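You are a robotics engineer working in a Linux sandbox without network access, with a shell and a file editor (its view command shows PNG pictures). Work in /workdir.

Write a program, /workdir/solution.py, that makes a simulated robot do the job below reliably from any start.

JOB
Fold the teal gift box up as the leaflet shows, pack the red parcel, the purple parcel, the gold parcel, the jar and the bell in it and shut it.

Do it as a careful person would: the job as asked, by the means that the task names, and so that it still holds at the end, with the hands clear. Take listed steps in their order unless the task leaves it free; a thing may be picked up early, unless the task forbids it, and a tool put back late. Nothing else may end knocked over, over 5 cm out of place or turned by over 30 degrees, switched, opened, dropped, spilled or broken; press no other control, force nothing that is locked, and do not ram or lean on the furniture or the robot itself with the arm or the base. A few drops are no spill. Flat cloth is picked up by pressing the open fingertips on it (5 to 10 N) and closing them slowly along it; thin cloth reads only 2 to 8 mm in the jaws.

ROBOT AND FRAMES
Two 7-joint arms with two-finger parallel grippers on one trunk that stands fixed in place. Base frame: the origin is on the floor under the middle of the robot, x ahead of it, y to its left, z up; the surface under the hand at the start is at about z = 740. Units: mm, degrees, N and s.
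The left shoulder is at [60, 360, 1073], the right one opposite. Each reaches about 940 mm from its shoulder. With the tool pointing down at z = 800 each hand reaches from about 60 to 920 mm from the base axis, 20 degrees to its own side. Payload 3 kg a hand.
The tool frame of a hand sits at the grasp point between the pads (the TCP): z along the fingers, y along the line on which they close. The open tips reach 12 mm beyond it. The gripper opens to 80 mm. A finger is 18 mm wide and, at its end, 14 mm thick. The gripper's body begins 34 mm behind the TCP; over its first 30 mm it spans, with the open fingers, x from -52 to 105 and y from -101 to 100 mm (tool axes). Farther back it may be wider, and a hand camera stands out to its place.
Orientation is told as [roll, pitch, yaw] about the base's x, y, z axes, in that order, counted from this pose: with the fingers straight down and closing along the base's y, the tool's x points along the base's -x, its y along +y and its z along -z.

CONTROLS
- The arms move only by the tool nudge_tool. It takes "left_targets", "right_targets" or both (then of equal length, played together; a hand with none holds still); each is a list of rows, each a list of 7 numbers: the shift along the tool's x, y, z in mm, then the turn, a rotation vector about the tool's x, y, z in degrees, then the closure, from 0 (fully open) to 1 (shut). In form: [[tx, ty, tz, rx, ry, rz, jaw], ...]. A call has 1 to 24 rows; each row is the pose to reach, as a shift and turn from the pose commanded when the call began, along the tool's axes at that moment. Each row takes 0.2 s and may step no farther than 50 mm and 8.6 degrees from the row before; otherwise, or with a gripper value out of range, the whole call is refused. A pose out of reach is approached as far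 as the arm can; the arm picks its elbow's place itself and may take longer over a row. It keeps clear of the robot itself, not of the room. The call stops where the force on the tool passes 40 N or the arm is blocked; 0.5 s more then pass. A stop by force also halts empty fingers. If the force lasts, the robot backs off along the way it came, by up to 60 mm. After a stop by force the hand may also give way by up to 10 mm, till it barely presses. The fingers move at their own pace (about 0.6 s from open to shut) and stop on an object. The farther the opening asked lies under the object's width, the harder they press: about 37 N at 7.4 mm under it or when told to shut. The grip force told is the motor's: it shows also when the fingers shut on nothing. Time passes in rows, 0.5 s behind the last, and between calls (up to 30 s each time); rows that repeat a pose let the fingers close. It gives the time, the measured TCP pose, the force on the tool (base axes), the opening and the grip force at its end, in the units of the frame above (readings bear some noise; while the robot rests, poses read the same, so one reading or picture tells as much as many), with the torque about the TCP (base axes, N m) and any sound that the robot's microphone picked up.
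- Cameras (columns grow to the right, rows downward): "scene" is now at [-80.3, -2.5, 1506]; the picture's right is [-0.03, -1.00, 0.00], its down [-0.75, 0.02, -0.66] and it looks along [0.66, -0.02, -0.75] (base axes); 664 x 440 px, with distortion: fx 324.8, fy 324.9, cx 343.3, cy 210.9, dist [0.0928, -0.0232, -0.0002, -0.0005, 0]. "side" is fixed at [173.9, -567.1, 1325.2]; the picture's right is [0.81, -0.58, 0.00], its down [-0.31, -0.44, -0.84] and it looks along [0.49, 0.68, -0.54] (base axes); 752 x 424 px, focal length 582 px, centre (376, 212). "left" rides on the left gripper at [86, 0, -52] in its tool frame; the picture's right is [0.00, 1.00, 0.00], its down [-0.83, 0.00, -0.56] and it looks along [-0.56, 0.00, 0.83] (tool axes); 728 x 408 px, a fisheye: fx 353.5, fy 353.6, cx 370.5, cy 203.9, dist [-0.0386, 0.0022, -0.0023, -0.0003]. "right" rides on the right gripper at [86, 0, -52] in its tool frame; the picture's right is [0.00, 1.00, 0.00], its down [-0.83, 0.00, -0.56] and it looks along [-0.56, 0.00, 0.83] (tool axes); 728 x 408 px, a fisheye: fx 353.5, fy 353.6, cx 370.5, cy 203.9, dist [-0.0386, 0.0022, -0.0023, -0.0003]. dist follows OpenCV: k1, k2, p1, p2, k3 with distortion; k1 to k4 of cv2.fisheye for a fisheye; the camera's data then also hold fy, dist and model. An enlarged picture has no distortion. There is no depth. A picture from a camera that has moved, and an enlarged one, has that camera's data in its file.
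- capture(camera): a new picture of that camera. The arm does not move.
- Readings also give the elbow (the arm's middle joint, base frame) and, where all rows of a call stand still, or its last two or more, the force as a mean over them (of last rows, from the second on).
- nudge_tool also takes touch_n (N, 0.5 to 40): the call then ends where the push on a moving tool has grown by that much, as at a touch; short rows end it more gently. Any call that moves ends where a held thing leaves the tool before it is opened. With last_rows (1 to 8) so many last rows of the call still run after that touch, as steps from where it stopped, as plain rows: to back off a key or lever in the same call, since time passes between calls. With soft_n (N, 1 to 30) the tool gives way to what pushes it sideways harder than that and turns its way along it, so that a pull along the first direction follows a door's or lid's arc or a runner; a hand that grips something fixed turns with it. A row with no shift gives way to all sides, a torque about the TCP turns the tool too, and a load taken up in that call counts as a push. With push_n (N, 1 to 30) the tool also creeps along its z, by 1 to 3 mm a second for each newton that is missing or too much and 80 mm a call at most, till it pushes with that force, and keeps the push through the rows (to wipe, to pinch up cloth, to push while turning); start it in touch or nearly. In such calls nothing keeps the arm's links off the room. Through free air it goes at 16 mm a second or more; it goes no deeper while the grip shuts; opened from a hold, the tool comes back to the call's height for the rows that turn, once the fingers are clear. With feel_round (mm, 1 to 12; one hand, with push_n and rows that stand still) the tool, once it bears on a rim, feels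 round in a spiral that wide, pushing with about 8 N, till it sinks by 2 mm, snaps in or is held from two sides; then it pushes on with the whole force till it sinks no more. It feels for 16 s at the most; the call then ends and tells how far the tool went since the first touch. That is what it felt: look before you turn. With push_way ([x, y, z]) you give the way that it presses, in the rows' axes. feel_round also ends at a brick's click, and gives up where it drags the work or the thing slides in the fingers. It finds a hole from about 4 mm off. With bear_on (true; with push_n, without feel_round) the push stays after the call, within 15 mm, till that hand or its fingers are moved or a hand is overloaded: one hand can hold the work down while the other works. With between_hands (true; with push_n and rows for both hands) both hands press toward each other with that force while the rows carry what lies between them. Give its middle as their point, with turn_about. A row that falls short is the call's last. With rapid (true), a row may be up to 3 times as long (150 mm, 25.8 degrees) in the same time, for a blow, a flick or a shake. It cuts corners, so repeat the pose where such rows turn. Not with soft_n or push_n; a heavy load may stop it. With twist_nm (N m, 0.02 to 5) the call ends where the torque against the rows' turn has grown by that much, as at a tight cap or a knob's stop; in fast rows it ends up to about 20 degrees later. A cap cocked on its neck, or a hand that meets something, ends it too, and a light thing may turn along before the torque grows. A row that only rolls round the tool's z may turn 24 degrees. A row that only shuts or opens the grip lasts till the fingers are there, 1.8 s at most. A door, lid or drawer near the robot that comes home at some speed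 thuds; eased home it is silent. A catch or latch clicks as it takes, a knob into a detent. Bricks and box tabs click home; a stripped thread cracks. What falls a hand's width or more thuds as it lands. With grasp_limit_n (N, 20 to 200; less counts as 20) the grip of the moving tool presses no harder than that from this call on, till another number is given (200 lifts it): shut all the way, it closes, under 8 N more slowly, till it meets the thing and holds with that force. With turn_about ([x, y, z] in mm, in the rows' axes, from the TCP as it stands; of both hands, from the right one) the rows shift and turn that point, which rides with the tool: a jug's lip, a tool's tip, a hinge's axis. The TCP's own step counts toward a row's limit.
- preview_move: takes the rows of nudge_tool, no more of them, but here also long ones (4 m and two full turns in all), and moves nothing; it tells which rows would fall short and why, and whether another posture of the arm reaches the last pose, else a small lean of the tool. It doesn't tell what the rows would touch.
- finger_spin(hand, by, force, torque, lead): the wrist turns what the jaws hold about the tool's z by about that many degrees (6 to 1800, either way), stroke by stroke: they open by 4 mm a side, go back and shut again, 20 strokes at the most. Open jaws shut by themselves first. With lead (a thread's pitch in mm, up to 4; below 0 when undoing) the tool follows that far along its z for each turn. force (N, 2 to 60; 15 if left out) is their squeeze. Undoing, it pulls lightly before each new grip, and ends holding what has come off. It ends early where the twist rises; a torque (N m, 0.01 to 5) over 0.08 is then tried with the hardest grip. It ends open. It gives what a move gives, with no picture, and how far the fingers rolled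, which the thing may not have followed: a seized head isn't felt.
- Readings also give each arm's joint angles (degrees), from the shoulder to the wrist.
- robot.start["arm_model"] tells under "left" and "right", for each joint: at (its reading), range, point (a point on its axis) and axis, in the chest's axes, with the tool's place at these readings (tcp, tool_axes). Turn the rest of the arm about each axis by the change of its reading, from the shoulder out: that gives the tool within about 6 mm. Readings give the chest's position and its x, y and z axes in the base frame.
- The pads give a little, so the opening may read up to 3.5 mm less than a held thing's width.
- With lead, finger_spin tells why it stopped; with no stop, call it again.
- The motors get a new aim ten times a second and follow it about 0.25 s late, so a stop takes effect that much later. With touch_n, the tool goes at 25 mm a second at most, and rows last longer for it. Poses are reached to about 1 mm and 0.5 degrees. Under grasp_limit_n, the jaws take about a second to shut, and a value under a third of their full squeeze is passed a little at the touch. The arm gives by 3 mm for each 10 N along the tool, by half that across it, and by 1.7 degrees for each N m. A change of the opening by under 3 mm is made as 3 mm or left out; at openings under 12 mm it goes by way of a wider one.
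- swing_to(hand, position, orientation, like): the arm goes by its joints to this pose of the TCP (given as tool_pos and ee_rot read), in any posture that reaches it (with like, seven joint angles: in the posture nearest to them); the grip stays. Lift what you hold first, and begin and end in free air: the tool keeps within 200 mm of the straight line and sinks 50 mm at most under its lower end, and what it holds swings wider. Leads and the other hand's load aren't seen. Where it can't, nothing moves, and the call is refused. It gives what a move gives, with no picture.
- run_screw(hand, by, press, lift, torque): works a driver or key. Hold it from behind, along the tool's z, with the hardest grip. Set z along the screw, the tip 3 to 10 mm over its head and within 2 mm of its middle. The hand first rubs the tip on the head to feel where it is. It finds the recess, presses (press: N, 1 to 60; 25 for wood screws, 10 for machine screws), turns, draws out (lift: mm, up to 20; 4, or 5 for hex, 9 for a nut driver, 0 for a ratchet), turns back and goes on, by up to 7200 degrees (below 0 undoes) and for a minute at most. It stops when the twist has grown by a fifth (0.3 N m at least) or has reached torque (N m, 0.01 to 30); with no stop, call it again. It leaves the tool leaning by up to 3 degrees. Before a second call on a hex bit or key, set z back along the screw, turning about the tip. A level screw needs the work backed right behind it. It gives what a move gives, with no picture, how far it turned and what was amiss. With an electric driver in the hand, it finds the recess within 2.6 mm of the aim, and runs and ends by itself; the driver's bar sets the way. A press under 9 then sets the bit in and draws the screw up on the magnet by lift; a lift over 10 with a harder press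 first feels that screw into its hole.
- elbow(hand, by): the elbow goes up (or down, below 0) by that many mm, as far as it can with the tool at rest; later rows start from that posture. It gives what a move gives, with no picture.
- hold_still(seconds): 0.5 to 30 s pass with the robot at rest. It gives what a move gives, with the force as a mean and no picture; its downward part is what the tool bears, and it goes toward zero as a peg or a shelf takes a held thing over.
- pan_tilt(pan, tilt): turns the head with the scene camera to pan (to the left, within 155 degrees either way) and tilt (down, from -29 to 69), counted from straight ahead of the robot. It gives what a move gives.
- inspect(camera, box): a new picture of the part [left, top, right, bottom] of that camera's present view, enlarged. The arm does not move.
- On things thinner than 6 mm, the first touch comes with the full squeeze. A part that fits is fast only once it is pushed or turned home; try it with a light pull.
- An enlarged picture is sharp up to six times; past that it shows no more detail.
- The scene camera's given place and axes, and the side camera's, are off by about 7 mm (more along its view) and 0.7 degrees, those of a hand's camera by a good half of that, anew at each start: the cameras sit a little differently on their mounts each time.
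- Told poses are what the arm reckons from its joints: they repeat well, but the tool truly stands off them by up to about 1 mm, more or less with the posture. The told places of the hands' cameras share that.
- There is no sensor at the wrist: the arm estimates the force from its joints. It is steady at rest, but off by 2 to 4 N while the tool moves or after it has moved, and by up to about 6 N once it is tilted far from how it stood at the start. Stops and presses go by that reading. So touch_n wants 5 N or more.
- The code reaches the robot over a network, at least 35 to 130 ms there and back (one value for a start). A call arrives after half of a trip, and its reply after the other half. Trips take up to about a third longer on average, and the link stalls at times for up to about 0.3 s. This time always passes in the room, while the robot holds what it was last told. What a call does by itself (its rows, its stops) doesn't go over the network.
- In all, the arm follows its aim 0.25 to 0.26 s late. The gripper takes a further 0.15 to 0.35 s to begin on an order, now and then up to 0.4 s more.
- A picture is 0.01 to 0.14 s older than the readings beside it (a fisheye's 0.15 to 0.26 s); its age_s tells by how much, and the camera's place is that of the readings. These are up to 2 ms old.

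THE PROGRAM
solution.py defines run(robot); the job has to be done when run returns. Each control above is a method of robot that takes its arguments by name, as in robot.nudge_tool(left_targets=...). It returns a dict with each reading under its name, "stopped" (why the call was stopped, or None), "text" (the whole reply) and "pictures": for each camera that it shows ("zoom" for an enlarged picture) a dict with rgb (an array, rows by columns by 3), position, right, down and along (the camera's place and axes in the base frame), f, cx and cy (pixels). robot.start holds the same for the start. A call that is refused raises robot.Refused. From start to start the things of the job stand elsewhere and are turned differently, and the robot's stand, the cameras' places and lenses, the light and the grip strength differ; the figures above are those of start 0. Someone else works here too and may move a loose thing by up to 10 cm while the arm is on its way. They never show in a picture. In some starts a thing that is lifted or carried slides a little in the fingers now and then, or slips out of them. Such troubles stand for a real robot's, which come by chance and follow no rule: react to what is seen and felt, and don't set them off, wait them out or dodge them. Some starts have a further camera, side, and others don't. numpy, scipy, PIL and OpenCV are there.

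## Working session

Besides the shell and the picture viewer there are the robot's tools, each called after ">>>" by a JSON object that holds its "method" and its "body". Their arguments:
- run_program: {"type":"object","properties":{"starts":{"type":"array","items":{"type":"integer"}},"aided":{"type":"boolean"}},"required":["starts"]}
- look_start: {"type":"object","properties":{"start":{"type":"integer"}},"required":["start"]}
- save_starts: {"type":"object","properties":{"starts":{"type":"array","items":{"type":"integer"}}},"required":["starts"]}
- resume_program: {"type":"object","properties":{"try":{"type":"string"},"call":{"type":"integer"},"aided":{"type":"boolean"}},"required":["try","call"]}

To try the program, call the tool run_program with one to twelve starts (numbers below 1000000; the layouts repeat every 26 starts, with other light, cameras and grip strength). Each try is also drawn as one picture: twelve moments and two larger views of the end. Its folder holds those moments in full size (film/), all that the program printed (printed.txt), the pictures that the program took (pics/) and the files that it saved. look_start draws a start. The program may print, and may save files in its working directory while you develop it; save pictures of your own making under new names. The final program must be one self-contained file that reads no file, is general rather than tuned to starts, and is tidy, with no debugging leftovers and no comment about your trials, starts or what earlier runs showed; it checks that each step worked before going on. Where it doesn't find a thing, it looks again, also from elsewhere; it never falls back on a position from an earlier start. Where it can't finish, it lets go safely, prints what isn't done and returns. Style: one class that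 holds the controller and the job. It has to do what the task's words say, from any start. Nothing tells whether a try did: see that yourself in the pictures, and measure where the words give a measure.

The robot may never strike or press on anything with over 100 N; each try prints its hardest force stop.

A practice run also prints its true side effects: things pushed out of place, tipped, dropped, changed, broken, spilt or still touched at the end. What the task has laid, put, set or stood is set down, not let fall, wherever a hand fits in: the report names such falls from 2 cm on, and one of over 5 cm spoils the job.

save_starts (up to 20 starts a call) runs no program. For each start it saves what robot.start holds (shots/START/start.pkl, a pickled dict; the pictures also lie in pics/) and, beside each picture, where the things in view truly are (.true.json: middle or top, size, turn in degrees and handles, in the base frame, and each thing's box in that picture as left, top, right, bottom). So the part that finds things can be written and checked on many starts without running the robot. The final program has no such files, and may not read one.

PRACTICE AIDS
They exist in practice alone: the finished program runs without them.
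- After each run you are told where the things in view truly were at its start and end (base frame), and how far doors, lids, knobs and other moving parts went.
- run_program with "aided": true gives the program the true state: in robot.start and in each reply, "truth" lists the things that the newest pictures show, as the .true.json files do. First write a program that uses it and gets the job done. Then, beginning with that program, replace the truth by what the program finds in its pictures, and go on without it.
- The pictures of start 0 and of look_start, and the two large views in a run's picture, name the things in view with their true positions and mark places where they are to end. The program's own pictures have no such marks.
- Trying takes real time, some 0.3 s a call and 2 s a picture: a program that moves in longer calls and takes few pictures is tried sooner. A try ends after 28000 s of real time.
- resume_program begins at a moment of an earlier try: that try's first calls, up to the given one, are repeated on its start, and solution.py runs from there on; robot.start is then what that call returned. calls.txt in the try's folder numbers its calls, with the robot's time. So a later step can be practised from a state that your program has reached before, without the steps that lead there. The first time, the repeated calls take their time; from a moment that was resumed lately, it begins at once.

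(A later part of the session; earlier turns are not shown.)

```bash
cd /workdir; cat src/g_sides.py src/h_front.py src/i_lid.py
```

```text
    # ------------------------------------------------------------------ the sides

    def rock(self, hand, side):
        """Give a flat side its first bend: squeeze it from edge to base and tip the hand."""
        def pose(height, span, tip, opening=None):
            return self.at(vec(side * (SIDE_U - 10), 0, height), turn(V, -side * tip) @ tool(90 * hand),
                           opening or span, -side * U, span / 2 + PAD)

        def tip_height(reach):
            position, axes, _ = self.measured(hand)
            return position[2] + TIP * axes[2, 2] + reach * abs(axes[2, 1]) - TABLE

        self.go(hand, *[pose(height, 51, -2) for height in (30, 12, 7, 5, 3.5, 2, 0, -2)])
        touch = tip_height(51 / 2 + PAD)
        check(1 < touch < 6.5, 'the fingers do not rest on the blank')
        pressed = touch - 22 / np.clip(self.reading(hand, 'wrist_force')[2] / (touch + 2), 1.8, 3)
        self.go(hand, *[pose(touch + 0.3, span, -2, order)
                        for span, order in ((51, 51), (47.5, 44), (44, 44))])
        self.go(hand, pose(pressed, 44, -2), pose(pressed, 44, -2, 40.8), step=4)
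        order = 40.8
        while self.squeeze(hand) < 12 and order > 35:
            order -= 3.2
            self.go(hand, pose(pressed, 44, -2, order))
        check(self.squeeze(hand) > 7, "the side's edge is not between the fingers")
        self.floor[hand] = tip_height(-self.opening(hand) / 2)
        self.go(hand, pose(pressed, self.opening(hand) + 1, 31, order), swing=2.5)
        span = self.opening(hand)
        self.wait(2)
        self.go(hand, pose(touch, span, 31, order), pose(touch + 2, span + 4, 31, 54),
                pose(touch + 2, 54, 31), pose(touch + 8, 54, 0))
        self.shift_box(-8 * side)

    def prise(self, hand, side):
        """Pinch a slightly bent side by its edge and turn it up."""
        ahead = max(self.angle[f'{HAND[side]} side'] - 17, 0)

        def pose(out, height, tip, span, opening, share=1.0, reach=0.5):
            bend = turn(V, -side * ahead * share)
            return self.at(side * SIDE_U * U + bend @ vec(side * out, 0, height),
                           bend @ turn(V, -side * tip) @ tool(90 * hand), opening, side * U, span * reach)

        low = self.floor[hand] + 2.2
        self.go(hand, pose(58, low + 30, -10, 54, 54), pose(58, low + 10, -10, 54, 54),
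                pose(56, low + 5, -10, 44, 28), *[pose(out, low + up, -10, 28, 28) for out, up in (
                    (54, 2), (51, 0.5), (47, 0), (43, 0), (40, 0))])
        self.go(hand, *[pose(40, low, -10, span, 0) for span in (26, 23, 22, 20)])
        self.go(hand, *[pose(out, low + up, tip, span, 0, 1 - up / 30) for out, up, tip, span in (
            (40, 4, -10, 16), (40, 9, -10, 13), (40, 15, -10, 10), (38, 21, -8, 8), (36, 26, -4, 6),
            (33, 30, 0, 6))], holding=True)
        check(self.opening(hand) > 1, 'the side has slipped out')
        tip = np.clip((self.opening(hand) - 2.6) * 11, 0, 40)
        self.go(hand, pose(18, 41, tip, 5, 0, 0), step=4, swing=4, holding=True)
        self.wait(1)
        self.go(hand, pose(16, 42, tip, 0, 64, 0), pose(20, 44, tip / 2, 0, 64, 0),
                pose(22, 46, 0, 0, 64, 0))
        self.shift_box(18 * side)
        self.angle[f'{HAND[side]} side'] = 58

    def shift_box(self, along):
        self.place = self.place + along * vec(cos(self.place[2]), sin(self.place[2]), 0)

    def lift_side(self, hand, side):
        """Bend a side up far enough to be held."""
        name = f'{HAND[side]} side'
        for _ in range(7):
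            self.hover(lambda: {hand: self.at(vec(side * 135, 0, 105), tool(90 * hand), 54)},
                       {name: (0, 72)})
            if self.angle[name] > 38:
                return
            self.attempt(self.rock if self.angle[name] < 9 else self.prise, hand, side)
        check(False, f'the {name} does not come up')

    def drag(self, hand, side, path):
        """Hold the blank by a raised side and take it along a path of places."""
        def pose(out, height, opening):
            return self.at(vec(side * (SIDE_U + out), 0, height), tool(90 * hand), opening)

        middle = SIDE_HEIGHT * cos(self.angle[f'{HAND[side]} side']) / 2 - 4
        self.go(hand, pose(middle, 60, 64), pose(middle, 36, 64), pose(middle, 14, 64))
        self.go(hand, *[pose(middle * share, height, 0) for share, height in (
            (0.8, 14), (0.6, 14), (0.4, 17), (0.2, 21), (0, 25), (0, 28))])
        check(1.2 < self.opening(hand) < 7, 'the side is not in the grip')
        waypoints = []
        for self.place in path:
            waypoints.append(pose(0, 31, 0))
        self.go(hand, *waypoints, pose(0, 27, 0), pose(0, 25, 0), step=25, holding=True)
        self.go(hand, pose(0, 25, 40), pose(0, 25, 40), pose(0, 100, 40))
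        self.shift_box(-5 * side)
        self.angle[f'{HAND[side]} side'] = 59

    def zone_margin(self, zone, places):
        """How far points given in the box frame keep from other things, at each place."""
        return np.array([self.clearance(zone @ turn(Z, yaw).T + vec(x, y, TABLE)).min()
                         for x, y, yaw in places])

    def best_place(self, zone, xs, ideal):
        """The place for the box where a zone is free and the right hand reaches the box well."""
        places = np.array([(x, y, -90) for x in xs for y in range(0, 440, 8)], float)
        reach = np.linalg.norm(places[:, :2] - SHOULDER[1], axis=1)
        cost = (10 * np.maximum(12 - self.zone_margin(zone, places), 0)
                + 3 * np.maximum(reach - 790, 0) + 0.3 * np.linalg.norm(places[:, :2] - ideal, axis=1))
        return places[cost.argmin()]

    def path_to(self, goal, hand, side):
        """Places from the box's own to a goal, bowed so as to keep clear of other things."""
        count = int(max(abs(goal[2] - self.place[2]) / 6, np.linalg.norm(goal - self.place) / 20)) + 2
        share = np.linspace(0, 1, count + 1)[1:, None]
        zone = self.rim[1][self.rim[3]]

        def cost(path):
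            held = path[:, :2] + side * SIDE_U * np.c_[cos(path[:, 2]), sin(path[:, 2])]
            cramp = np.maximum(330 - np.linalg.norm(held - SHOULDER[hand], axis=1), 0)
            brush = np.maximum(20 - self.zone_margin(zone, path), 0)
            overhang = np.maximum(self.edge + 50 - path[:, 0], 0)
            return (5 * brush + cramp + overhang).sum() + 0.1 * abs(np.diff(path, axis=0)).sum()

        return min((self.place + (goal - self.place) * share + sin(180 * share) * (dx, dy, 0)
                    for dx in range(-120, 61, 30) for dy in range(-60, 91, 30)), key=cost)

    def bring_side(self, hand, side, goal):
        """Lift a side and take the blank by it to its working place."""
        self.lift_side(hand, side)
        self.drag(hand, side, self.path_to(goal, hand, side))
        self.park(hand)
        self.look({f'{HAND[side]} side': (40, 72)})
        check(np.linalg.norm((self.place - goal) * (1, 1, 4)) < 25, 'the blank is not in its place')

    def hold_down(self, hand, u, v, opening=50, depth=7):
        """Press the blank on the table with both fingertips."""
        self.go(hand, *[self.at(vec(u, v, height), tool(90 + 90 * hand, -10), opening, hand * U, 8)
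                        for height in (100, 25, 9, 5, 3, 3 - depth / 2, 3 - depth)])
        sunk = self.measured(hand)[0][2] - self.aim[hand][0][2]
        check(3 < sunk < 14, 'the hand does not rest on the base')

    def push_side(self, side, top, dwell):
        """Push a raised side over with the back of the shut fingers, so that it stays upright."""
        def pose(angle, out=0):
            bite = 2 + max(angle - 135, 0) / 10 - out
            length = SIDE_HEIGHT - 9 * (angle >= 90)
            across = length * cos(angle) + 1.5 * sin(angle) - bite * sin(max(angle, 90))
            height = 1.5 + length * sin(angle) - 1.5 * cos(angle) + bite * cos(max(angle, 90))
            return self.at(vec(side * (SIDE_U + across), -20, height - 9 * (angle < 90)), tool(90),
                           0, -side * U, 13 if angle < 90 else 10)

        start = self.angle[f'{HAND[side]} side']
        self.go(side, raised(pose(start, 16), 70), pose(start, 16), pose(start, 5),
                *[pose(angle) for angle in np.linspace(start, min(top, 136), int(min(top, 136) - start) // 8 + 2)])
        if top > 141:
            self.go(side, *[pose(angle) for angle in np.linspace(141, top, 4)])
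        self.wait(dwell)
        self.go(side, *[pose(angle) for angle in (140, 120, 102) if angle < top], pose(92, 3),
                pose(90, 14), raised(pose(90, 14), 70))
        self.angle[f'{HAND[side]} side'] = 90

    def fold_ear(self, side, end, top=160):
        """Sweep an ear round with one finger and squeeze it against the side with the other."""
        def pose(angle, opening, out=0, wall=87):
            outward = vec(side * sin(wall), 0, -cos(wall))
            along = end * V * cos(angle) - outward * sin(angle)
            normal = outward * cos(angle) + end * V * sin(angle)
            length = 43 if angle < 90 else 34 + max(angle - 120, 0) / 8
            u, v, _ = (vec(side * (SIDE_U + 32 * cos(wall) + 10 * (angle < 90)), end * (EAR_V + 9), 0)
                       + length * along + (1.5 + out) * normal)
            return self.at(vec(u, v, 24), tool(90), opening, -side * U, opening / 2)

        self.go(side, raised(pose(-60, 56, 9), 70), pose(-60, 56, 9),
                *[pose(angle, 56) for angle in (-48, -36, -24, -12, 0, 12, 25, 40, 55, 70, 85, 100, 115)])
        self.go(side, pose(125, 42, wall=88), pose(135, 42, wall=88), pose(145, 28, wall=89),
                pose(top - 5, 28, wall=90), pose(top, 3.2 - 38 * sin(top) / cos(top), wall=90))
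        self.wait(1.5)
        self.go(side, pose(145, 40, wall=88), pose(130, 56), pose(115, 56), pose(100, 56, 2),
                pose(91, 56, 8), raised(pose(91, 56, 8), 60))
        self.angle[f'{HAND[side]} {END[end]} ear'] = 89

    def fold_side(self, side):
        """Stand one side up and turn its ears in, while the other hand holds the blank down."""
        wall = f'{HAND[side]} side'
        ears = {end: f'{HAND[side]} {END[end]} ear' for end in (-side, side)}

        def above():
            return {side: self.at(vec(side * 175, 10, 120), tool(90), 0),
                    -side: self.at(vec(-side * 75, 10, 110), tool(90 - 90 * side, -10), 50)}

        creases = {wall: (40, 100), **dict.fromkeys(ears.values(), (-60, 110))}
        self.hover(above, creases if self.angle[wall] > 70 else {wall: (40, 100)})
        self.hold_down(-side, -side * 55, 10)
        if self.angle[wall] < 75:
            self.push_side(side, 158, 8)
        for end, ear in ears.items():
            if self.angle[ear] < 83:
                self.fold_ear(side, end)
        self.angle[wall] = 84
        self.push_side(side, 108, 0.5)
        self.rise(-side, 110)
        self.hover(above, creases)
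        check(self.angle[wall] > 82 and all(self.angle[ear] > 82 for ear in ears.values()),
              f'the {wall} or one of its ears has sprung back')

    # ------------------------------------------------------------------ the front wall

    def raise_front(self):
        """Hook a pad's upper ledge under the strip that overhangs the table and swing it up."""
        axes = turn(U, 22) @ tool(180, -14)

        def ledge(v, height, up=18):
            return self.at(vec(30, v, height), axes, 80, -V, 40, up)

        def pose(angle, out=0):
            length, up = (87, 18) if angle < 68 else (70, 0)
            return ledge(FRONT_V - length * cos(angle) - (1.5 + out) * sin(angle),
                         1.5 + length * sin(angle) - (1.5 + out) * cos(angle), up)

        self.go(1, ledge(-186, 110), ledge(-186, 20), ledge(-186, -4), ledge(-174, -4), ledge(-162, -4))
        self.go(1, *[pose(angle) for angle in (3, 8, 15, 23, 31, 39, 48, 57, 66, 75, 84, 92, 96, 96)])
        self.go(1, pose(84), pose(70), pose(58), pose(48), pose(45, 8), raised(pose(45, 8), 10),
                ledge(-170, 90), ledge(-185, 125))
        self.angle['front wall'] = 44

    def roll_front(self):
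        """Push the front wall up against the ears and the rest of the strip over them."""
        def way(angle):
            return vec(0, -cos(angle), sin(angle))

        def pose(wall, curl, length, tip, back, out=0):
            top = min(90, max(curl / 2, curl - 12))
            point = (vec(30, FRONT_V, 1.5) + 45 * way(wall) + 7 * way(wall + top)
                     + length * way(wall + curl) + (1.5 + out) * way(wall + curl - 90))
            return self.at(point, turn(U, tip) @ tool(180, -14), 37, V, 37 / 2 + back)

        start = self.angle['front wall'] + 1
        self.go(1, raised(pose(start, 0, 34, 5, 10, 28), 55), pose(start, 0, 34, 5, 10, 28),
                pose(start, 0, 34, 5, 10, 5),
                *[pose(wall, 8, 34, 5, 10) for wall in np.linspace(start + 10, 90, 5)])
        for stretch in (((22, 34, 5, 10), (34, 34, 5, 10), (46, 35, 5, 10), (58, 36, 8, 10), (70, 36, 12, 10)),
                        ((80, 27, 16, 0), (90, 27, 16, 0)), ((100, 27, 16, 0), (112, 28, 12, 0)),
                        ((124, 31, 6, 0), (135, 36, 0, 0))):
            self.go(1, *[pose(90, *part, -3) for part in stretch])
            check(self.reading(1, 'wrist_force')[2] < 32, 'the strip is jammed on an ear')
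        check(self.reading(1, 'wrist_force')[2] < 14, 'the strip has not gone over the ears')
        self.angle.update({'front wall': 89, 'wall top': 90, 'inner wall': 50})

    def lock_front(self):
        """Squeeze the inner wall against the front wall and press its tabs into their slots."""
        def pose(span, height, opening, tip=0):
            return self.at(vec(30, FRONT_V - 1.5 + span / 2, height), turn(U, tip) @ tool(180), opening)

        self.go(1, pose(37, 21, 37), pose(33, 17, 30), pose(30, 14, 30), pose(27, 13, 23),
                pose(24, 12, 23), pose(23, 12, 23))
        self.go(1, pose(20, 12, 0), pose(17, 12, 0), pose(15, 12, 0), pose(13, 12, 0))
        heard = self.state['text']
        for tip in (12, -12) * 4:
            if self.opening(1) < 11:
                break
            self.go(1, pose(self.opening(1), 14, 0, tip), swing=6)
            heard += self.state['text']
        check(self.opening(1) < 11, 'the inner wall does not come upright')
        self.go(1, pose(10, 12, 6.5), pose(10, 12, 6.5), swing=6)
        for height in (2, -1):
            if heard.count('click') < 2:
                self.go(1, pose(10, height, 6.5), step=2)
                heard += self.state['text']
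        self.go(1, pose(10, 11, 6.5), pose(10, 12, 30), pose(10, 12, 30), pose(10, 90, 30))
        self.angle.update({'front wall': 89.5, 'wall top': 86, 'inner wall': 93})
        check('click' in heard, 'the tabs have not clicked')

    def fold_front(self):
        """Roll the front strip over the ears, while the left hand holds the back of the base."""
        def above():
            return {1: self.at(vec(90, -150, 130), tool(180, -14), 80),
                    -1: self.at(vec(-80, 60, 110), tool(0, -10), 80)}

        self.hover(above, {'front wall': (0, 92)})
        self.hold_down(-1, -55, 82, 80, 8)
        if self.angle['front wall'] < 30:
            self.raise_front()
        self.roll_front()
        self.rise(-1, 100)
        self.go(-1, self.at(vec(-220, 60, 130), tool(0), 80))
        self.lock_front()

    # ------------------------------------------------------------------ the lid

    @staticmethod
    def lid_frame(wall, slope=None):
        """The lid's hinge, the way along the lid and its inner normal, for a back wall's angle."""
        slope = wall if slope is None else slope
        along = vec(0, cos(slope), sin(slope))
        return (vec(0, BACK_V, 1.5) + (LID_V - BACK_V) * vec(0, cos(wall), sin(wall)), along,
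                np.cross(U, along))

    def pinch(self, crease, flat, normal, aside, lean, angle, opening, out):
        """The hand astride a panel that is folded by an angle, leant along the panel's crease."""
        way = flat * cos(angle) + normal * sin(angle)
        z, x = -way * cos(lean) - aside * sin(lean), way * sin(lean) - aside * cos(lean)
        return self.at(crease + out * way, np.c_[x, np.cross(z, x), z], opening)

    def at_flap(self, wall, angle, opening, out=19):
        hinge, along, normal = self.lid_frame(wall)
        return self.pinch(hinge + (FLAP_V - LID_V) * along - 80 * U, along, normal, -U, 55,
                          angle, opening, out)

    def at_wing(self, side, wall, angle, opening, out=17):
        hinge, along, normal = self.lid_frame(wall)
        return self.pinch(hinge + 81 * along + side * WING_U * U, side * U, normal, along, 24,
                          angle, opening, out)

    def at_front(self, height, opening):
        return self.at(vec(60, FRONT_V + 3.4, height), tool(180, -8), opening)

    def tipped(self, waypoint, angle):
        """A waypoint carried along as the tray is tipped toward the robot and lifted a little."""
        pivot, box, _ = self.at(vec(0, FRONT_V - 1.5, 0), np.eye(3), 0, up=TIP)
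        tip = box @ turn(U, angle) @ box.T
        return (pivot + tip @ (waypoint[0] - pivot) + 1.5 * min(angle, 14) * Z, tip @ waypoint[1],
                waypoint[2])

    def take_tray(self, goal):
        """Hold the tray by its front wall and slide it to a place."""
        self.hover(lambda: {1: self.at_front(110, 30)})
        self.go(1, self.at_front(50, 30), self.at_front(14, 30), *[self.at_front(12, 0)] * 3)
        check(7 < self.opening(1) < 12, 'the front wall is not in the grip')
        self.place = goal
        self.go(1, self.at_front(13, 0), self.at_front(12, 0), step=20, swing=4, holding=True)

    def leave_tray(self):
        self.go(1, self.at_front(11, 40), self.at_front(11, 40), self.at_front(85, 40))

    def raise_back(self):
        """Tip the tray so that the flap can be pinched, and lift the lid by it as the tray sinks."""
        tips = np.linspace(0, 42, 11)
        self.go(-1, self.at(vec(-250, 150, 240), tool(150), 80))
        try:
            self.go(1, *[self.tipped(self.at_front(12, 0), tip) for tip in tips[1:]], holding=True)
            wall = self.angle['back wall']
            self.go(-1, *[self.tipped(self.at_flap(wall, 0, opening, out), 42) for opening, out in (
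                (80, 75), (80, 19), (0, 19), (0, 19), (0, 19))])
            check(1.2 < self.opening(-1) < 6, 'the flap is not in the grip')
        except RuntimeError:
            self.go(-1, self.tipped(self.at_flap(0, 0, 80, 90), 42))
            self.go(1, *[self.tipped(self.at_front(12, 0), tip) for tip in tips[-2::-1]])
            raise
        self.move({1: [self.tipped(self.at_front(12 - (tip == 0), 0), tip) for tip in tips[-2::-1]],
                   -1: [self.tipped(self.at_flap(55 - tip * 1.3, 0, 0), tip) for tip in tips[-2::-1]]})
        self.sweep(-1, lambda wall: self.at_flap(wall, 0, 0), 55, 94, 3)
        self.sweep(-1, lambda wall: self.at_flap(wall, 0, 0), 94, 59)

    def sweep(self, hand, pose, start, end, dwell=0):
        """Carry a pinched panel through an arc, and let the crease set there."""
        angles = np.linspace(start, end, int(abs(end - start) / 7.3) + 2)
        self.go(hand, *[pose(angle) for angle in angles[1:]], holding=True)
        check(self.opening(hand) > 1, 'the card has slipped out')
        if dwell:
            self.wait(dwell)

    def fold_wing(self, side, rest):
        """Pinch a wing, fold it over and bring it back to where it stays."""
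        def pose(angle, opening=0, out=17):
            return self.at_wing(side, 49, angle, opening, out)

        self.go(side, raised(pose(0, 70, 90), 40), pose(0, 70, 55), pose(0, 70), *[pose(0)] * 3)
        check(1.2 < self.opening(side) < 6, 'the wing is not in the grip')
        self.sweep(side, pose, 0, 94, 3)
        self.sweep(side, pose, 94, rest)

    def fold_lid(self, goal):
        """Bend the back wall up and fold the flap and both wings; one hand always holds the lid."""
        self.take_tray(goal)
        self.raise_back()
        self.sweep(-1, lambda angle: self.at_flap(59, angle, 0), 0, 108, 3)
        self.sweep(-1, lambda angle: self.at_flap(59, angle, 0), 108, 62)
        self.sweep(-1, lambda wall: self.at_flap(wall, 62, 0), 59, 49)
        self.leave_tray()
        self.go(1, self.at(vec(220, 0, 170), tool(150, -20), 70))
        self.fold_wing(1, 53)
        self.go(-1, self.at_flap(49, 62, 30), self.at_flap(49, 62, 30), self.at_flap(49, 62, 30, 60),
                self.at(vec(-230, 150, 250), tool(60), 70))
        self.fold_wing(-1, 78)
        self.go(-1, *[self.at_wing(-1, 49, 78, 50, out) for out in (17, 17, 60)],
                self.at(vec(-250, 100, 270), tool(20), 70))
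        self.go(1, *[self.at_wing(1, 45, 53, opening, out)
                     for opening, out in ((0, 17), (30, 17), (30, 17), (30, 70))])
        self.angle.update({'back wall': 40, 'flap': 60, 'left wing': 52, 'right wing': 52})
        self.hover(lambda: {1: self.at(vec(150, -40, 170), tool(140), 60)},
                   {'back wall': (20, 60), **dict.fromkeys(('flap', 'left wing', 'right wing'), (0, 80))})
        check(min(self.angle[name] for name in ('flap', 'left wing', 'right wing')) > 35,
              'the flap or a wing has not stayed folded')
```

```bash
cd /workdir; cat src/j_pack.py src/k_shut.py src/z_run.py
```

```text
    # ------------------------------------------------------------------ packing

    def search_presents(self, names):
        """Note where these presents show in the overview."""
        region = (GRID[..., 0] > self.edge) & (GRID[..., 1] > self.table_end + 10)
        region &= self.clearance(GRID, but=PRESENTS) > 10
        for name in names:
            place = self.search_present(name, self.overview, region)
            if place is not None:
                self.note_present(name, place)
        self.region = region

    def see_present(self, hand, name):
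        """Find a present with a hand's camera, first near its noted place; tells if it is seen."""
        view = self.take(HAND[hand])
        place = self.search_present(name, view, self.region & (np.linalg.norm(
            GRID[..., :2] - self.things[name][0][:2], axis=-1) < 170))
        if place is not None:
            self.note_present(name, place)
        return place is not None

    def hover_present(self, hand, name):
        """Bring a hand over a present and measure it from there; search anew if it is gone."""
        for height in (150, 150, 260, 150, 260, 150):
            if name not in self.things:
                self.park(*HAND)
                self.overview = self.take('scene')
                self.search_presents([name])
                continue
            noted = self.things[name][0]
            axes = tool(self.grasp_yaws(hand, name)[0])
            over = self.reachable(hand, vec(*noted[:2], TABLE + height))
            self.rise(hand, 150)
            self.go(hand, *[(over, axes, 80)] * 2)
            if self.see_present(hand, name):
                if np.linalg.norm(self.things[name][0][:2] - noted[:2]) < 30 and height < 200:
                    return
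            elif height > 200:
                del self.things[name]
        check(False, f'the {name} is not found')

    def grasp_yaws(self, hand, name):
        """The yaws at which a hand can take a present, the handiest first."""
        place = self.things[name][0]
        way = place[:2] - SHOULDER[hand]
        handy = np.degrees(np.arctan2(way[1], way[0])) + 10 * hand
        if 'parcel' in name:
            return [handy + (place[2] - handy + 90) % 180 - 90]
        return [handy + hand * offset for offset in (30, 50, 10, 70, -10, 90, -30, -50, -70)]

    @staticmethod
    def hand_points(position, axes, opening):
        fingers = [(x, side * (opening / 2 + out), z) for x in (-9, 0, 9) for side in (-1, 1)
                   for out, z in ((0, TIP), (14.5, TIP), (16, -6), (26, -23))]
        return np.r_[fingers, HAND_BODY] @ axes.T + position

    def plan_grasp(self, hand, name):
        """The grasp that keeps best clear of other things, and its shift from the present's middle.

        At the end of its reach the hand leans outward and takes a parcel by its nearer end.
        """
        place = self.things[name][0]
        width, height, _ = PRESENTS[name][2]

        def grasp(yaw, shift, slack):
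            point = vec(*place[:2], TABLE + height) + shift * vec(cos(yaw), sin(yaw), 0)
            way = np.r_[point[:2] - SHOULDER[hand], 0]
            lean = max(np.linalg.norm(way) - VERTICAL_REACH, 0) / 2.9
            axes = turn(unit(np.cross(way, Z)), min(lean, 26)) @ tool(yaw)
            waypoint = point - TIP * axes[:, 2], axes, width + slack
            room = self.clearance(self.hand_points(*waypoint), but=[name]).min()
            return min(room, 8) + slack / 5 - abs(shift) / 8 - lean / 2, waypoint, shift

        shifts = (0, -15, 15, -32) if 'parcel' in name else (0,)
        return max((grasp(yaw, shift, slack) for yaw in self.grasp_yaws(hand, name)
                    for shift in shifts for slack in (22, 16, 10)), key=lambda plan: plan[0])[1:]

    def holds(self, hand, name):
        return abs(self.opening(hand) - PRESENTS[name][2][0] + 1) < 4 and self.squeeze(hand) > 2.5

    def pick(self, hand, name, grasp):
        """Close gently on a present and lift it over the height of the box's walls."""
        width, _, gentle = PRESENTS[name][2]
        position, axes, _ = grasp
        self.go(hand, raised(grasp, 70), raised(grasp, 28))
        self.go(hand, grasp, step=5, touch_n=8)
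        self.go(hand, *[(position, axes, opening) for opening in (width + 6, width + 6)])
        held = position, axes, gentle
        self.go(hand, held, held, held)
        check(self.holds(hand, name), f'the {name} is not in the grip')
        self.go(hand, raised(held, 6), raised(held, 25), raised(held, CARRY), holding=True)
        check(self.holds(hand, name), f'the {name} has slipped out')

    def fetch(self, hand, name, grasp):
        """Move a present to a free spot where the right hand can take it from straight above."""
        place = self.things[name][0]
        spots = GRID[::2, ::2].reshape(-1, 3)
        reach = np.linalg.norm(spots[:, :2] - SHOULDER[1], axis=1)
        spots = spots[(abs(reach - 560) < 180) & (spots[:, 0] > self.edge + 80) & (
            spots[:, 1] > self.table_end + 80) & (spots[:, 1] < self.place[1] - 200)]
        room = np.minimum(self.clearance(spots, but=[name]), 85)
        spot = spots[(10 * room - np.linalg.norm(spots[:, :2] - place[:2], axis=1)).argmax()]
        shift = np.r_[spot[:2] - place[:2], 0]
        self.pick(hand, name, grasp)
        held = grasp[0] + shift, grasp[1], PRESENTS[name][2][2]
        self.go(hand, raised(held, CARRY), raised(held, 12), raised(held, 4), held, step=25, holding=True)
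        loose = (*held[:2], grasp[2])
        self.go(hand, loose, loose, loose, raised(loose, 90))
        self.note_present(name, place + shift)

    def put(self, name, shift):
        """Set the held present down in the box; a parcel first pushes its neighbours along."""
        _, _, (width, height, gentle), (down, push, u, v) = PRESENTS[name]
        axes = tool(90 if 'parcel' in name else 180)

        def pose(u, up, opening=gentle, v=v + shift):
            return self.at(vec(u, v, height + 3 + up), axes, opening)

        while np.linalg.norm(pose(down, 0)[0][:2] - SHOULDER[1]) > VERTICAL_REACH + 5 and down < 0:
            down = push = u = down + 4
        if name == 'purple parcel':
            down = max(down, self.packed['red parcel'] + 68)
        self.go(1, pose(down, CARRY - 3, v=-10), holding=True)
        self.go(1, pose(down, 40), pose(down, 33), holding=True)
        self.go(1, pose(down, 3), step=5, touch_n=8, holding=True)
        self.go(1, pose(push, 3), step=6, holding=True)
        self.go(1, pose(u, 3), pose(u, 0), pose(u, -0.5), step=12, holding=True)
        check(self.holds(1, name), f'the {name} has slipped out')
        free = u - 1.5 * np.sign(u) * (abs(u) > 50)
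        self.go(1, *[pose(free, up, width + 5) for up in (0, 0, 0, 20, 70)])
        self.packed[name] = u
        del self.things[name]

    def note_box(self):
        """Note the open box among the things that a hand has to keep clear of."""
        for name, v, half in (('tray', 15, (126, 95, 50)), ('lid', 175, (142, 75, 190))):
            middle = self.at(vec(0, v, 0), DOWN, 0)[0]
            self.things[name] = vec(*middle[:2], self.place[2]), vec(*half), 0

    def pack(self, name):
        """Take one present from the table to its place in the box."""
        for _ in range(3):
            near = name in self.things and np.linalg.norm(self.things[name][0][:2] - SHOULDER[1]) < 310
            hand = -1 if near else 1
            if near:
                self.park(1)
            self.hover_present(hand, name)
            grasp, shift = self.plan_grasp(hand, name)
            if not near and grasp[1][2, 2] < -cos(2) and abs(shift) < 20:
                break
            self.fetch(hand, name, grasp)
            if near:
                self.park(-1)
        else:
            check(False, f'the {name} stays out of reach')
        self.pick(1, name, grasp)
        _, height, gentle = PRESENTS[name][2]
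        v = (self.aim[1][0][:2] - self.place[:2]) @ vec(-sin(self.place[2]), cos(self.place[2]))
        u = (self.aim[1][0][:2] - self.place[:2]) @ vec(cos(self.place[2]), sin(self.place[2]))
        beside = self.at(vec(max(u, 255), v, height + CARRY), DOWN, gentle)[0], *self.aim[1][1:]
        self.go(1, *[beside][:int(v > 0)], *[self.at(
            vec(215, -10, height + CARRY), tool(90 if 'parcel' in name else 180), gentle)] * 2, holding=True)
        self.look()
        self.note_box()
        self.put(name, shift)
        self.go(1, self.at(vec(230, -10, 130), tool(120), 60))

    # ------------------------------------------------------------------ shutting

    def at_corner(self, side, slope, wing, out=0, lift=0):
        """A wing's free edge on the outer pad, with the other fingertip on the lid."""
        pitch = min(25, 170 - slope)
        hinge, along, normal = self.lid_frame(90, slope)
        deep = WING_WIDTH * sin(wing) - 1.5 * cos(wing)
        ledge = 9 * cos(pitch) + 9 * sin(pitch) - 3
        roll = np.degrees(np.arctan2(ledge, 80) + np.arcsin((deep + 1.5) / np.hypot(ledge, 80)))
        edge = WING_U + WING_WIDTH * cos(wing) + 1.5 * sin(wing) + out
        return self.at(hinge + 98 * along + side * edge * U + (deep - lift) * normal,
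                       turn(along, -side * roll) @ turn(U, slope - 180 + pitch) @ tool(90),
                       80, side * U, 40, 9)

    def tip_lid(self):
        """Push the lid over with the left hand; the right is a stop in front of the tray."""
        def stop(out, height=30):
            return self.at(vec(-20, FRONT_V - 1.5 - out, height), turn(U, 22) @ tool(90), 80, V, 8.5)

        def push(slope, out=0):
            hinge, along, normal = self.lid_frame(min(slope, 90), slope)
            return self.at(hinge + 127 * along - 30 * U - (1.5 + out + max(12 * sin(55 - slope), 0)) * normal,
                           turn(U, -35) @ tool(0, -15), 80, V, 40)

        self.hover(lambda: {1: self.at(vec(150, -130, 140), tool(130), 80),
                            -1: self.at(vec(-190, 150, 280), tool(0, -15), 80)},
                   {'back wall': (20, 95), 'lid': (-5, 45)})
        start = self.angle['back wall'] + self.angle['lid']
        self.go(1, stop(25, 100), stop(15), stop(1))
        self.go(-1, raised(push(start, 20), 90), push(start, 20), push(start, 5),
                *[push(slope) for slope in np.linspace(start, 130, int((130 - start) / 6) + 2)])
        self.go(1, stop(12), stop(35, 45), self.at(vec(230, -110, 100), tool(100), 80),
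                *[self.at(vec(240, 40, 160), tool(90), 80)] * 2)
        held = push(129, 12), raised(push(129, 15), 40)
        self.angle.update({'back wall': 90, 'lid': 40})
        self.look({'lid': (30, 50)})
        self.go(1, *[self.at_corner(1, 129, 52, out, lift) for out, lift in CORNER_APPROACH])
        self.go(-1, *held, self.at(vec(-200, 70, 220), tool(60), 80))
        self.go(-1, *[self.at_corner(-1, 129, 52, out, lift) for out, lift in CORNER_APPROACH])

    def enter_wings(self):
        """Press both wings in and lower the lid till they stand between the sides."""
        def both(*poses):
            self.move({side: [self.at_corner(side, *pose) for pose in poses] for side in HAND})

        both((129, 52, 0), (129, 58, -1), (129, 66, -1.5), (129, 74, -2), (129, 82, -2), (130, 89, -2))
        both(*[(slope, 89, -2) for slope in range(133, 149, 3)], (148, 89, 4), (148, 89, 13),
             (150, 89, 24), (154, 89, 24), (157, 89, 24))
        self.go(1, self.at_corner(1, 156, 89, 24, 10), *[self.at_corner(1, 156, 89, 50, 60)] * 2)
        self.angle.update({'lid': 66, 'left wing': 87, 'right wing': 87})

    def tuck_flap(self):
        """Bend the flap in behind the front wall and press the lid home."""
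        def stop(out, height=42):
            return self.at(vec(15, BACK_V + 1.5 + out, height), turn(U, -37) @ tool(-90), 80, -V, 8.5)

        def tuck(slope, flap, bite=0, lift=0, roll=11):
            hinge, along, _ = self.lid_frame(90, slope)
            point = hinge + (FLAP_V - LID_V) * along + vec(
                25, 26 * cos(flap) + 1.5 * sin(flap) + bite, 26 * sin(flap) - 1.5 * cos(flap) + lift)
            return self.at(point, turn(U, roll) @ tool(180, -6), 50, -V, 25)

        def home(roll, height):
            return self.at(vec(25, FRONT_V, height), turn(U, roll) @ tool(180, -6), 80, -V, 40)

        def pressed(*poses):
            self.move({-1: [stop(-0.6 * pose[2]) for pose in poses], 1: [tuck(*pose) for pose in poses]})

        leave = self.at_corner(-1, 156, 89, 24, 10), self.at_corner(-1, 156, 89, 60, 60)
        self.look({'lid': (55, 75)})
        self.go(1, self.at(vec(150, -40, 180), tool(150), 50), *[
            tuck(157, 217, bite, lift, 6) for bite, lift in ((-8, 70), (-8, 25), (-7, 6), (-6, 0))])
        self.go(-1, *leave, self.at(vec(-190, 130, 140), tool(0, -10), 80), stop(70, 90), stop(14), stop(1))
        pressed((157, 217, 0, 0, 7), (157, 226, 1, 0, 8), (157, 235, 2, 0, 9), (157, 245, 3, 0, 10),
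                (157.5, 255, 4), (158, 262, 5), (159, 268, 5))
        pressed((162, 268, 5), (164, 268, 5), (166, 268, 4.5), (167.5, 268, 4))
        self.move({-1: [stop(-2)] * 3, 1: [(*tuck(167.5, 268, 4)[:2], 80)] * 3})
        self.move({-1: [stop(-1)] * 5, 1: [home(9 - 4 * step, 51 + step) for step in range(5)]})
        self.wait(3)
        self.go(1, home(-7, 60), home(-5, 70), home(0, 110), self.at(vec(170, -110, 130), tool(140), 80))
        self.go(-1, stop(8), stop(30, 120), self.at(vec(-200, 60, 150), tool(-10), 80))
        self.angle.update({'back wall': 88, 'lid': 92, 'flap': 88})

    def shut(self):
        self.tip_lid()
        self.enter_wings()
        self.tuck_flap()
        self.wait(2)
        self.look({'lid': (20, 95), 'flap': (40, 100)})
        check(self.angle['back wall'] + self.angle['lid'] > 174, 'the lid stands open')

    # ------------------------------------------------------------------ the job

    def prepare(self):
        """Survey the table and choose where to fold."""
        self.insist(4, self.calibrate)
        self.survey()
        self.search_presents(PRESENTS)
        self.bench = self.best_place(FOLD_ZONE, self.edge + np.arange(60, 141, 8),
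                                     (max(490, self.edge + 95), 190))

    def fold_sides(self):
        for side in (-1, 1):
            self.insist(3, self.bring_side, side, side, self.bench)
        for side in (1, -1):
            self.insist(3, self.fold_side, side)

    def fold_tray(self):
        self.insist(3, self.fold_front)

    def fold_cover(self):
        self.insist(2, self.fold_lid, self.best_place(
            LID_ZONE, self.edge + np.arange(76, 260, 8), (490, 190)))

    def pack_all(self):
        self.park(-1)
        spot = self.best_place(PACK_ZONE, self.edge + np.arange(92, 260, 8), (490, 150))
        if np.linalg.norm(spot - self.place) > 25:
            self.insist(3, self.take_tray, spot)
            self.leave_tray()
        self.note_box()
        for name in PRESENTS:
            self.insist(6, self.pack, name)

    def shut_box(self):
        self.insist(2, self.shut)

    def run(self):
        stages = [('find the box', self.prepare), ('fold the sides', self.fold_sides),
                  ('fold the front wall', self.fold_tray), ('fold the lid', self.fold_cover),
                  ('pack the presents', self.pack_all), ('shut the box', self.shut_box)]
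        while stages and self.attempt(stages[0][1]):
            stages.pop(0)
        self.attempt(self.park, *HAND)
        print('Not done: ' + ', '.join(name for name, _ in stages) if stages else 'Done.')


def run(robot):
    GiftBoxJob(robot).run()
```

```bash
cd /workdir; cat mock.py tools/dry.py tools/dry1.py; cat q m; cat solution.py; ls runs | tail -3; ls runs/$(ls runs | tail -1)
```

```text
"""Kinematic stand-in for the robot: reports reach, joint margins and arm-arm gap."""
from arm import *
import copy,builtins
class Refused(Exception): pass
class Mock:
    Refused=Refused
    def __init__(s,n=0,state=None,quiet=False):
        s.start=pickle.load(open(f'/workdir/shots/{n}/start.pkl','rb')); st=state or s.start
        s.arm={h:Arm(s.start['arm_model'][h],np.array(s.start['chest position'])) for h in ('left','right')}
        for a in s.arm.values(): a.rng[3,0]=np.radians(29)
        s.q={h:np.radians(st[h+'_joint angles']) for h in s.arm}; s.w={h:st[h+'_gripper_width'] for h in s.arm}
        s.cmd={h:(np.array(st[h+'_tool_pos']),rot(st[h+'_ee_rot'])) for h in s.arm}; s.t=0; s.log=[]; s.quiet=quiet; s.tag=''
        s.start={**s.start,**s.read(),'pictures':s.start['pictures']}
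    def read(s):
        r={'stopped':None,'text':'','time_s':round(s.t,1),'pictures':{}}
        for h in s.arm:
            r.update({h+'_tool_pos':list(s.cmd[h][0]),h+'_ee_rot':list(rpy_of(s.cmd[h][1])),h+'_wrist_force':[0,0,12.],h+'_moment':[0,0,0],h+'_gripper_width':max(2.4,s.w[h]),h+'_grip_force':20.,h+'_joint angles':list(np.degrees(s.q[h])),h+'_elbow':list(s.arm[h].fk(s.q[h])[2][3])})
        return r
    def gap(s): return gap(balls(s.arm['left'].rods(s.q['left'],IN['left'])),balls(s.arm['right'].rods(s.q['right'],IN['right'])))
    def nudge_tool(s,left_targets=None,right_targets=None,**k):
        T={h:t for h,t in (('left',left_targets),('right',right_targets)) if t}; c0=dict(s.cmd); g=999; err=0; lim=(999,''); dq=0
        for i in range(len(next(iter(T.values())))):
            for h,t in T.items():
                p0,R0_=c0[h]; p=p0+R0_@np.array(t[i][:3]); R=R0_@Rot.from_rotvec(t[i][3:6],degrees=True).as_matrix()
                q,e=s.arm[h].ik(s.q[h],p,R); dq=max(dq,np.degrees(abs(q-s.q[h])).max()); s.q[h]=q; s.cmd[h]=(p,R); s.w[h]=80*(1-t[i][6]); err=max(err,e)
                m=np.degrees(np.minimum(q-s.arm[h].rng[:,0],s.arm[h].rng[:,1]-q)); lim=min(lim,(round(m.min()),f'{h[0]}j{m.argmin()+1}'))
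            g=min(g,s.gap()); s.t+=.2
        s.t+=.6; s.log.append((s.tag,round(g),round(err),lim,round(dq)))
        if not s.quiet: builtins.print(f'   mock {len(s.log)} {"".join(h[0] for h in T)} gap {g:.0f} err {err:.0f} lim {lim} dq {dq:.0f}')
        return s.read()
    def swing_to(s,hand,position,orientation,like):
        p,R=np.array(position,float),rot(orientation); s.q[hand],e=s.arm[hand].ik(np.radians(like),p,R); s.cmd[hand]=(p,R); s.t+=3
        return s.read()
    def __getattr__(s,n): return lambda **k:s.read()
IN={'left':-1,'right':1}
def state(run,i):
    f=open(run+'/trace.pkl','rb'); L=[]
    try:
        while 1: L.append(pickle.load(f))
    except EOFError: pass
    return L[i-1][2]
NAMES='upper elbow fore bar wrist link flange hand body1 body2 cam black fingers'.split()
def closest(m):
    A=m.arm['left'].rods(m.q['left'],-1); B=m.arm['right'].rods(m.q['right'],1)
    L=sorted((round(gap(balls([a]),balls([b]))),NAMES[i],NAMES[j]) for i,a in enumerate(A) for j,b in enumerate(B))
    return ' '.join(f'{a}-{b}:{g}' for g,a,b in L[:3])
"""Dry run of final.py on the kinematic mock: reach, joint margins, arm gap, clearance per step."""
import sys; sys.path.insert(0,'/workdir')
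import final, pickle, json, glob, numpy as np, inspect, collections
from final import *
from mock import Mock
final.check=lambda c,t:None
class M(Mock):
    def nudge_tool(s,**k):
        for h in ('left','right'):
            t=k.get(h+'_targets')
            if t:
                assert len(t)<=24; p=np.zeros(3); r=Rotation.identity()
                for x in t:
                    q=Rotation.from_rotvec(x[3:6],degrees=True)
                    assert np.linalg.norm(np.array(x[:3])-p)<50 and np.degrees((r.inv()*q).magnitude())<8.6,(s.tag,x); p=np.array(x[:3]); r=q
        return super().nudge_tool(**k)
    def hold_still(s,seconds): s.t+=seconds; return s.read()
STEPS='calibrate rock prise drag lift_side bring_side hold_down push_side fold_ear fold_side raise_front roll_front lock_front fold_front take_tray raise_back fold_wing fold_lid hover_present pick fetch put pack tip_lid enter_wings tuck_flap fold_sides pack_all run'.split()
class Dry(GiftBoxJob):
    def __init__(s,n):
        s.n=n; super().__init__(M(n,quiet=True)); s.clear=collections.defaultdict(lambda:(999,'')); s.target=None; s.notes=[]
        s.T={t['name']:t for f in glob.glob(f'/workdir/shots/{n}/pics/*.true.json') for t in json.load(open(f))['things']}
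    def take(s,camera,points=None): return s.as_view(camera,s.robot.start['pictures'][camera])
    def calibrate(s):
        b=s.T['teal gift box']; s.overview=s.take('scene'); vs=[s.take(c) for c in ('scene','left','right')]
        s.search_box(vs[0],[vec(*b['centre'][:2],b['yaw'])]); s.fit(vs,[],[24,18,12,8,6,4,3,3],True)
        s.find_box=lambda y:None; s.fit=lambda *a,**k:None; m={k:v.copy() for k,v in s.mount.items()}
        super().calibrate(); s.mount=m
    def search_presents(s,names):
        for k in names: t=s.T[k]; s.note_present(k,vec(*t['centre'][:2],t['yaw']))
    def look(s,c=None): return 0
    def see_present(s,h,n): s.target=n; return True
    def rock(s,h,sd): super().rock(h,sd); s.angle[f'{HAND[sd]} side']=16; s.floor[h]=1
    def best_place(s,zone,*a):
        p=super().best_place(zone,*a); s.notes.append(f'{p[:2].astype(int)}m{s.zone_margin(zone,[p])[0]:.0f}'); return p
    def path_to(s,g,h,sd):
        p=super().path_to(g,h,sd)
        if np.linalg.norm(g-s.place)>40: s.notes.append(f'path m{s.zone_margin(s.rim[1][s.rim[3]],p).min():.0f}')
        return p
    def fetch(s,h,n,g): s.notes.append(f'fetch {n[:4]} {np.degrees(np.arccos(-g[1][2,2])):.0f}'); super().fetch(h,n,g)
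    def nudge(s,rows,**k):
        names=[f.function for f in inspect.stack(0)]; tag=next(n for n in names if n in STEPS); s.robot.tag=tag
        for name in s.things:
            if name==s.target or (name in('tray','lid') and tag not in('pick','fetch','hover_present','pack')): continue
            others=[o for o in s.things if o!=name]
            c=min(s.clearance(s.hand_points(*w),others).min() for row in rows.values() for w in row)
            s.clear[tag]=min(s.clear[tag],(round(c),name.split()[0]))
        super().nudge(rows,**k)
def one(n):
    j=Dry(n); j.run(); out=[f'{n} t{j.robot.t:.0f} edge {j.edge:.0f} '+' '.join(j.notes)]
    by=collections.defaultdict(list)
    for l in j.robot.log: by[l[0]].append(l)
    for tag,L in by.items():
        g=min(l[1] for l in L); e=max(l[2] for l in L); lim=min(l[3] for l in L); dq=max(l[4] for l in L); c=j.clear[tag]
        bad=[x for x,ok in ((f'gap{g}',g>8),(f'err{e}',e<2),(f'{lim[1]}:{lim[0]}',lim[0]>2),(f'dq{dq}',dq<32),(f'{c[1]}{c[0]}',c[0]>5)) if not ok]
        if bad: out.append(f'{tag}[{" ".join(bad)}]')
    return ' '.join(out)
if __name__=='__main__':
    from multiprocessing import Pool
    final.print=lambda *a:None
    ns=[int(a) for a in sys.argv[1:]] or range(26)
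    with Pool(2) as p:
        for o in p.imap(one,ns): print(o,flush=True)
import sys; sys.path.insert(0,'/workdir/tools')
from dry import *
n=int(sys.argv[1]); pat=sys.argv[2].split(',')
class D(Dry):
    def nudge(s,rows,**k):
        super().nudge(rows,**k); l=s.robot.log[-1]
        if l[0] in pat or pat==['all']: print(len(s.robot.log),l,*[f"{HAND[h][0]}{((s.aim[h][0]-vec(*s.place[:2],740))@turn(Z,s.place[2])).astype(int)}{np.degrees(s.robot.q[HAND[h]]).astype(int)}" for h in rows],__import__("mock").closest(s.robot) if l[1]<10 else "")
D(n).run()
#!/bin/bash
# logs of all starts of the last run: ./q [width] [grep pattern]
n=$(ls /workdir/runs | tail -1 | cut -d_ -f1); date +%T
for d in /workdir/runs/${n}_*; do echo "== $(basename $d)"; grep -E "${2:-.}" $d/log.txt 2>/dev/null | sed 's/  */ /g; s/\.0\([],]\)/\1/g' | cut -c1-${1:-220}; tail -3 $d/printed.txt | cut -c1-200; done
#!/usr/bin/env python3
# montage of last run's pictures: ./m [run-offset|dir] pattern cols width [indices]
import sys,glob,cv2,numpy as np,os
a=sys.argv[1:]
d=sorted(glob.glob('/workdir/runs/*'))[-int(a[0])] if a[0].isdigit() else a[0]
fs=sorted(glob.glob(d+'/pics/'+a[1]+'.png')) or sorted(glob.glob(d+'/'+a[1]+'.png'))
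cols=int(a[2]); w=int(a[3])
if len(a)>4: fs=eval('np.array(fs)['+a[4]+']').tolist()
ims=[]
for f in fs:
    i=cv2.imread(f); h=int(w*0.58); s=min(w/i.shape[1],h/i.shape[0]); i=cv2.resize(i,None,fx=s,fy=s,interpolation=cv2.INTER_AREA)
    c=np.zeros((h,w,3),np.uint8); c[:i.shape[0],:i.shape[1]]=i[:h,:w]; cv2.putText(c,os.path.basename(f)[:-4],(4,14),0,.5,(0,255,255),1); ims.append(c)
while len(ims)%cols: ims.append(ims[0]*0)
cv2.imwrite('/workdir/view/m.png',np.vstack([np.hstack(ims[i:i+cols]) for i in range(0,len(ims),cols)])); print(d,len(fs))
import sys,os; sys.path.insert(0,'/workdir'); os.environ['ROBOT_DEV_LOG']='1'
from c6 import *
def run(robot):
    try: main(C6(robot))
    except Abort: pass
def main(s):
    s.locate(); s.shut(); s.tuck()
071_start0
072_start0
073_start0
calls.txt
film
film.png
log.txt
pics
printed.txt
solution.py
trace.pkl
```

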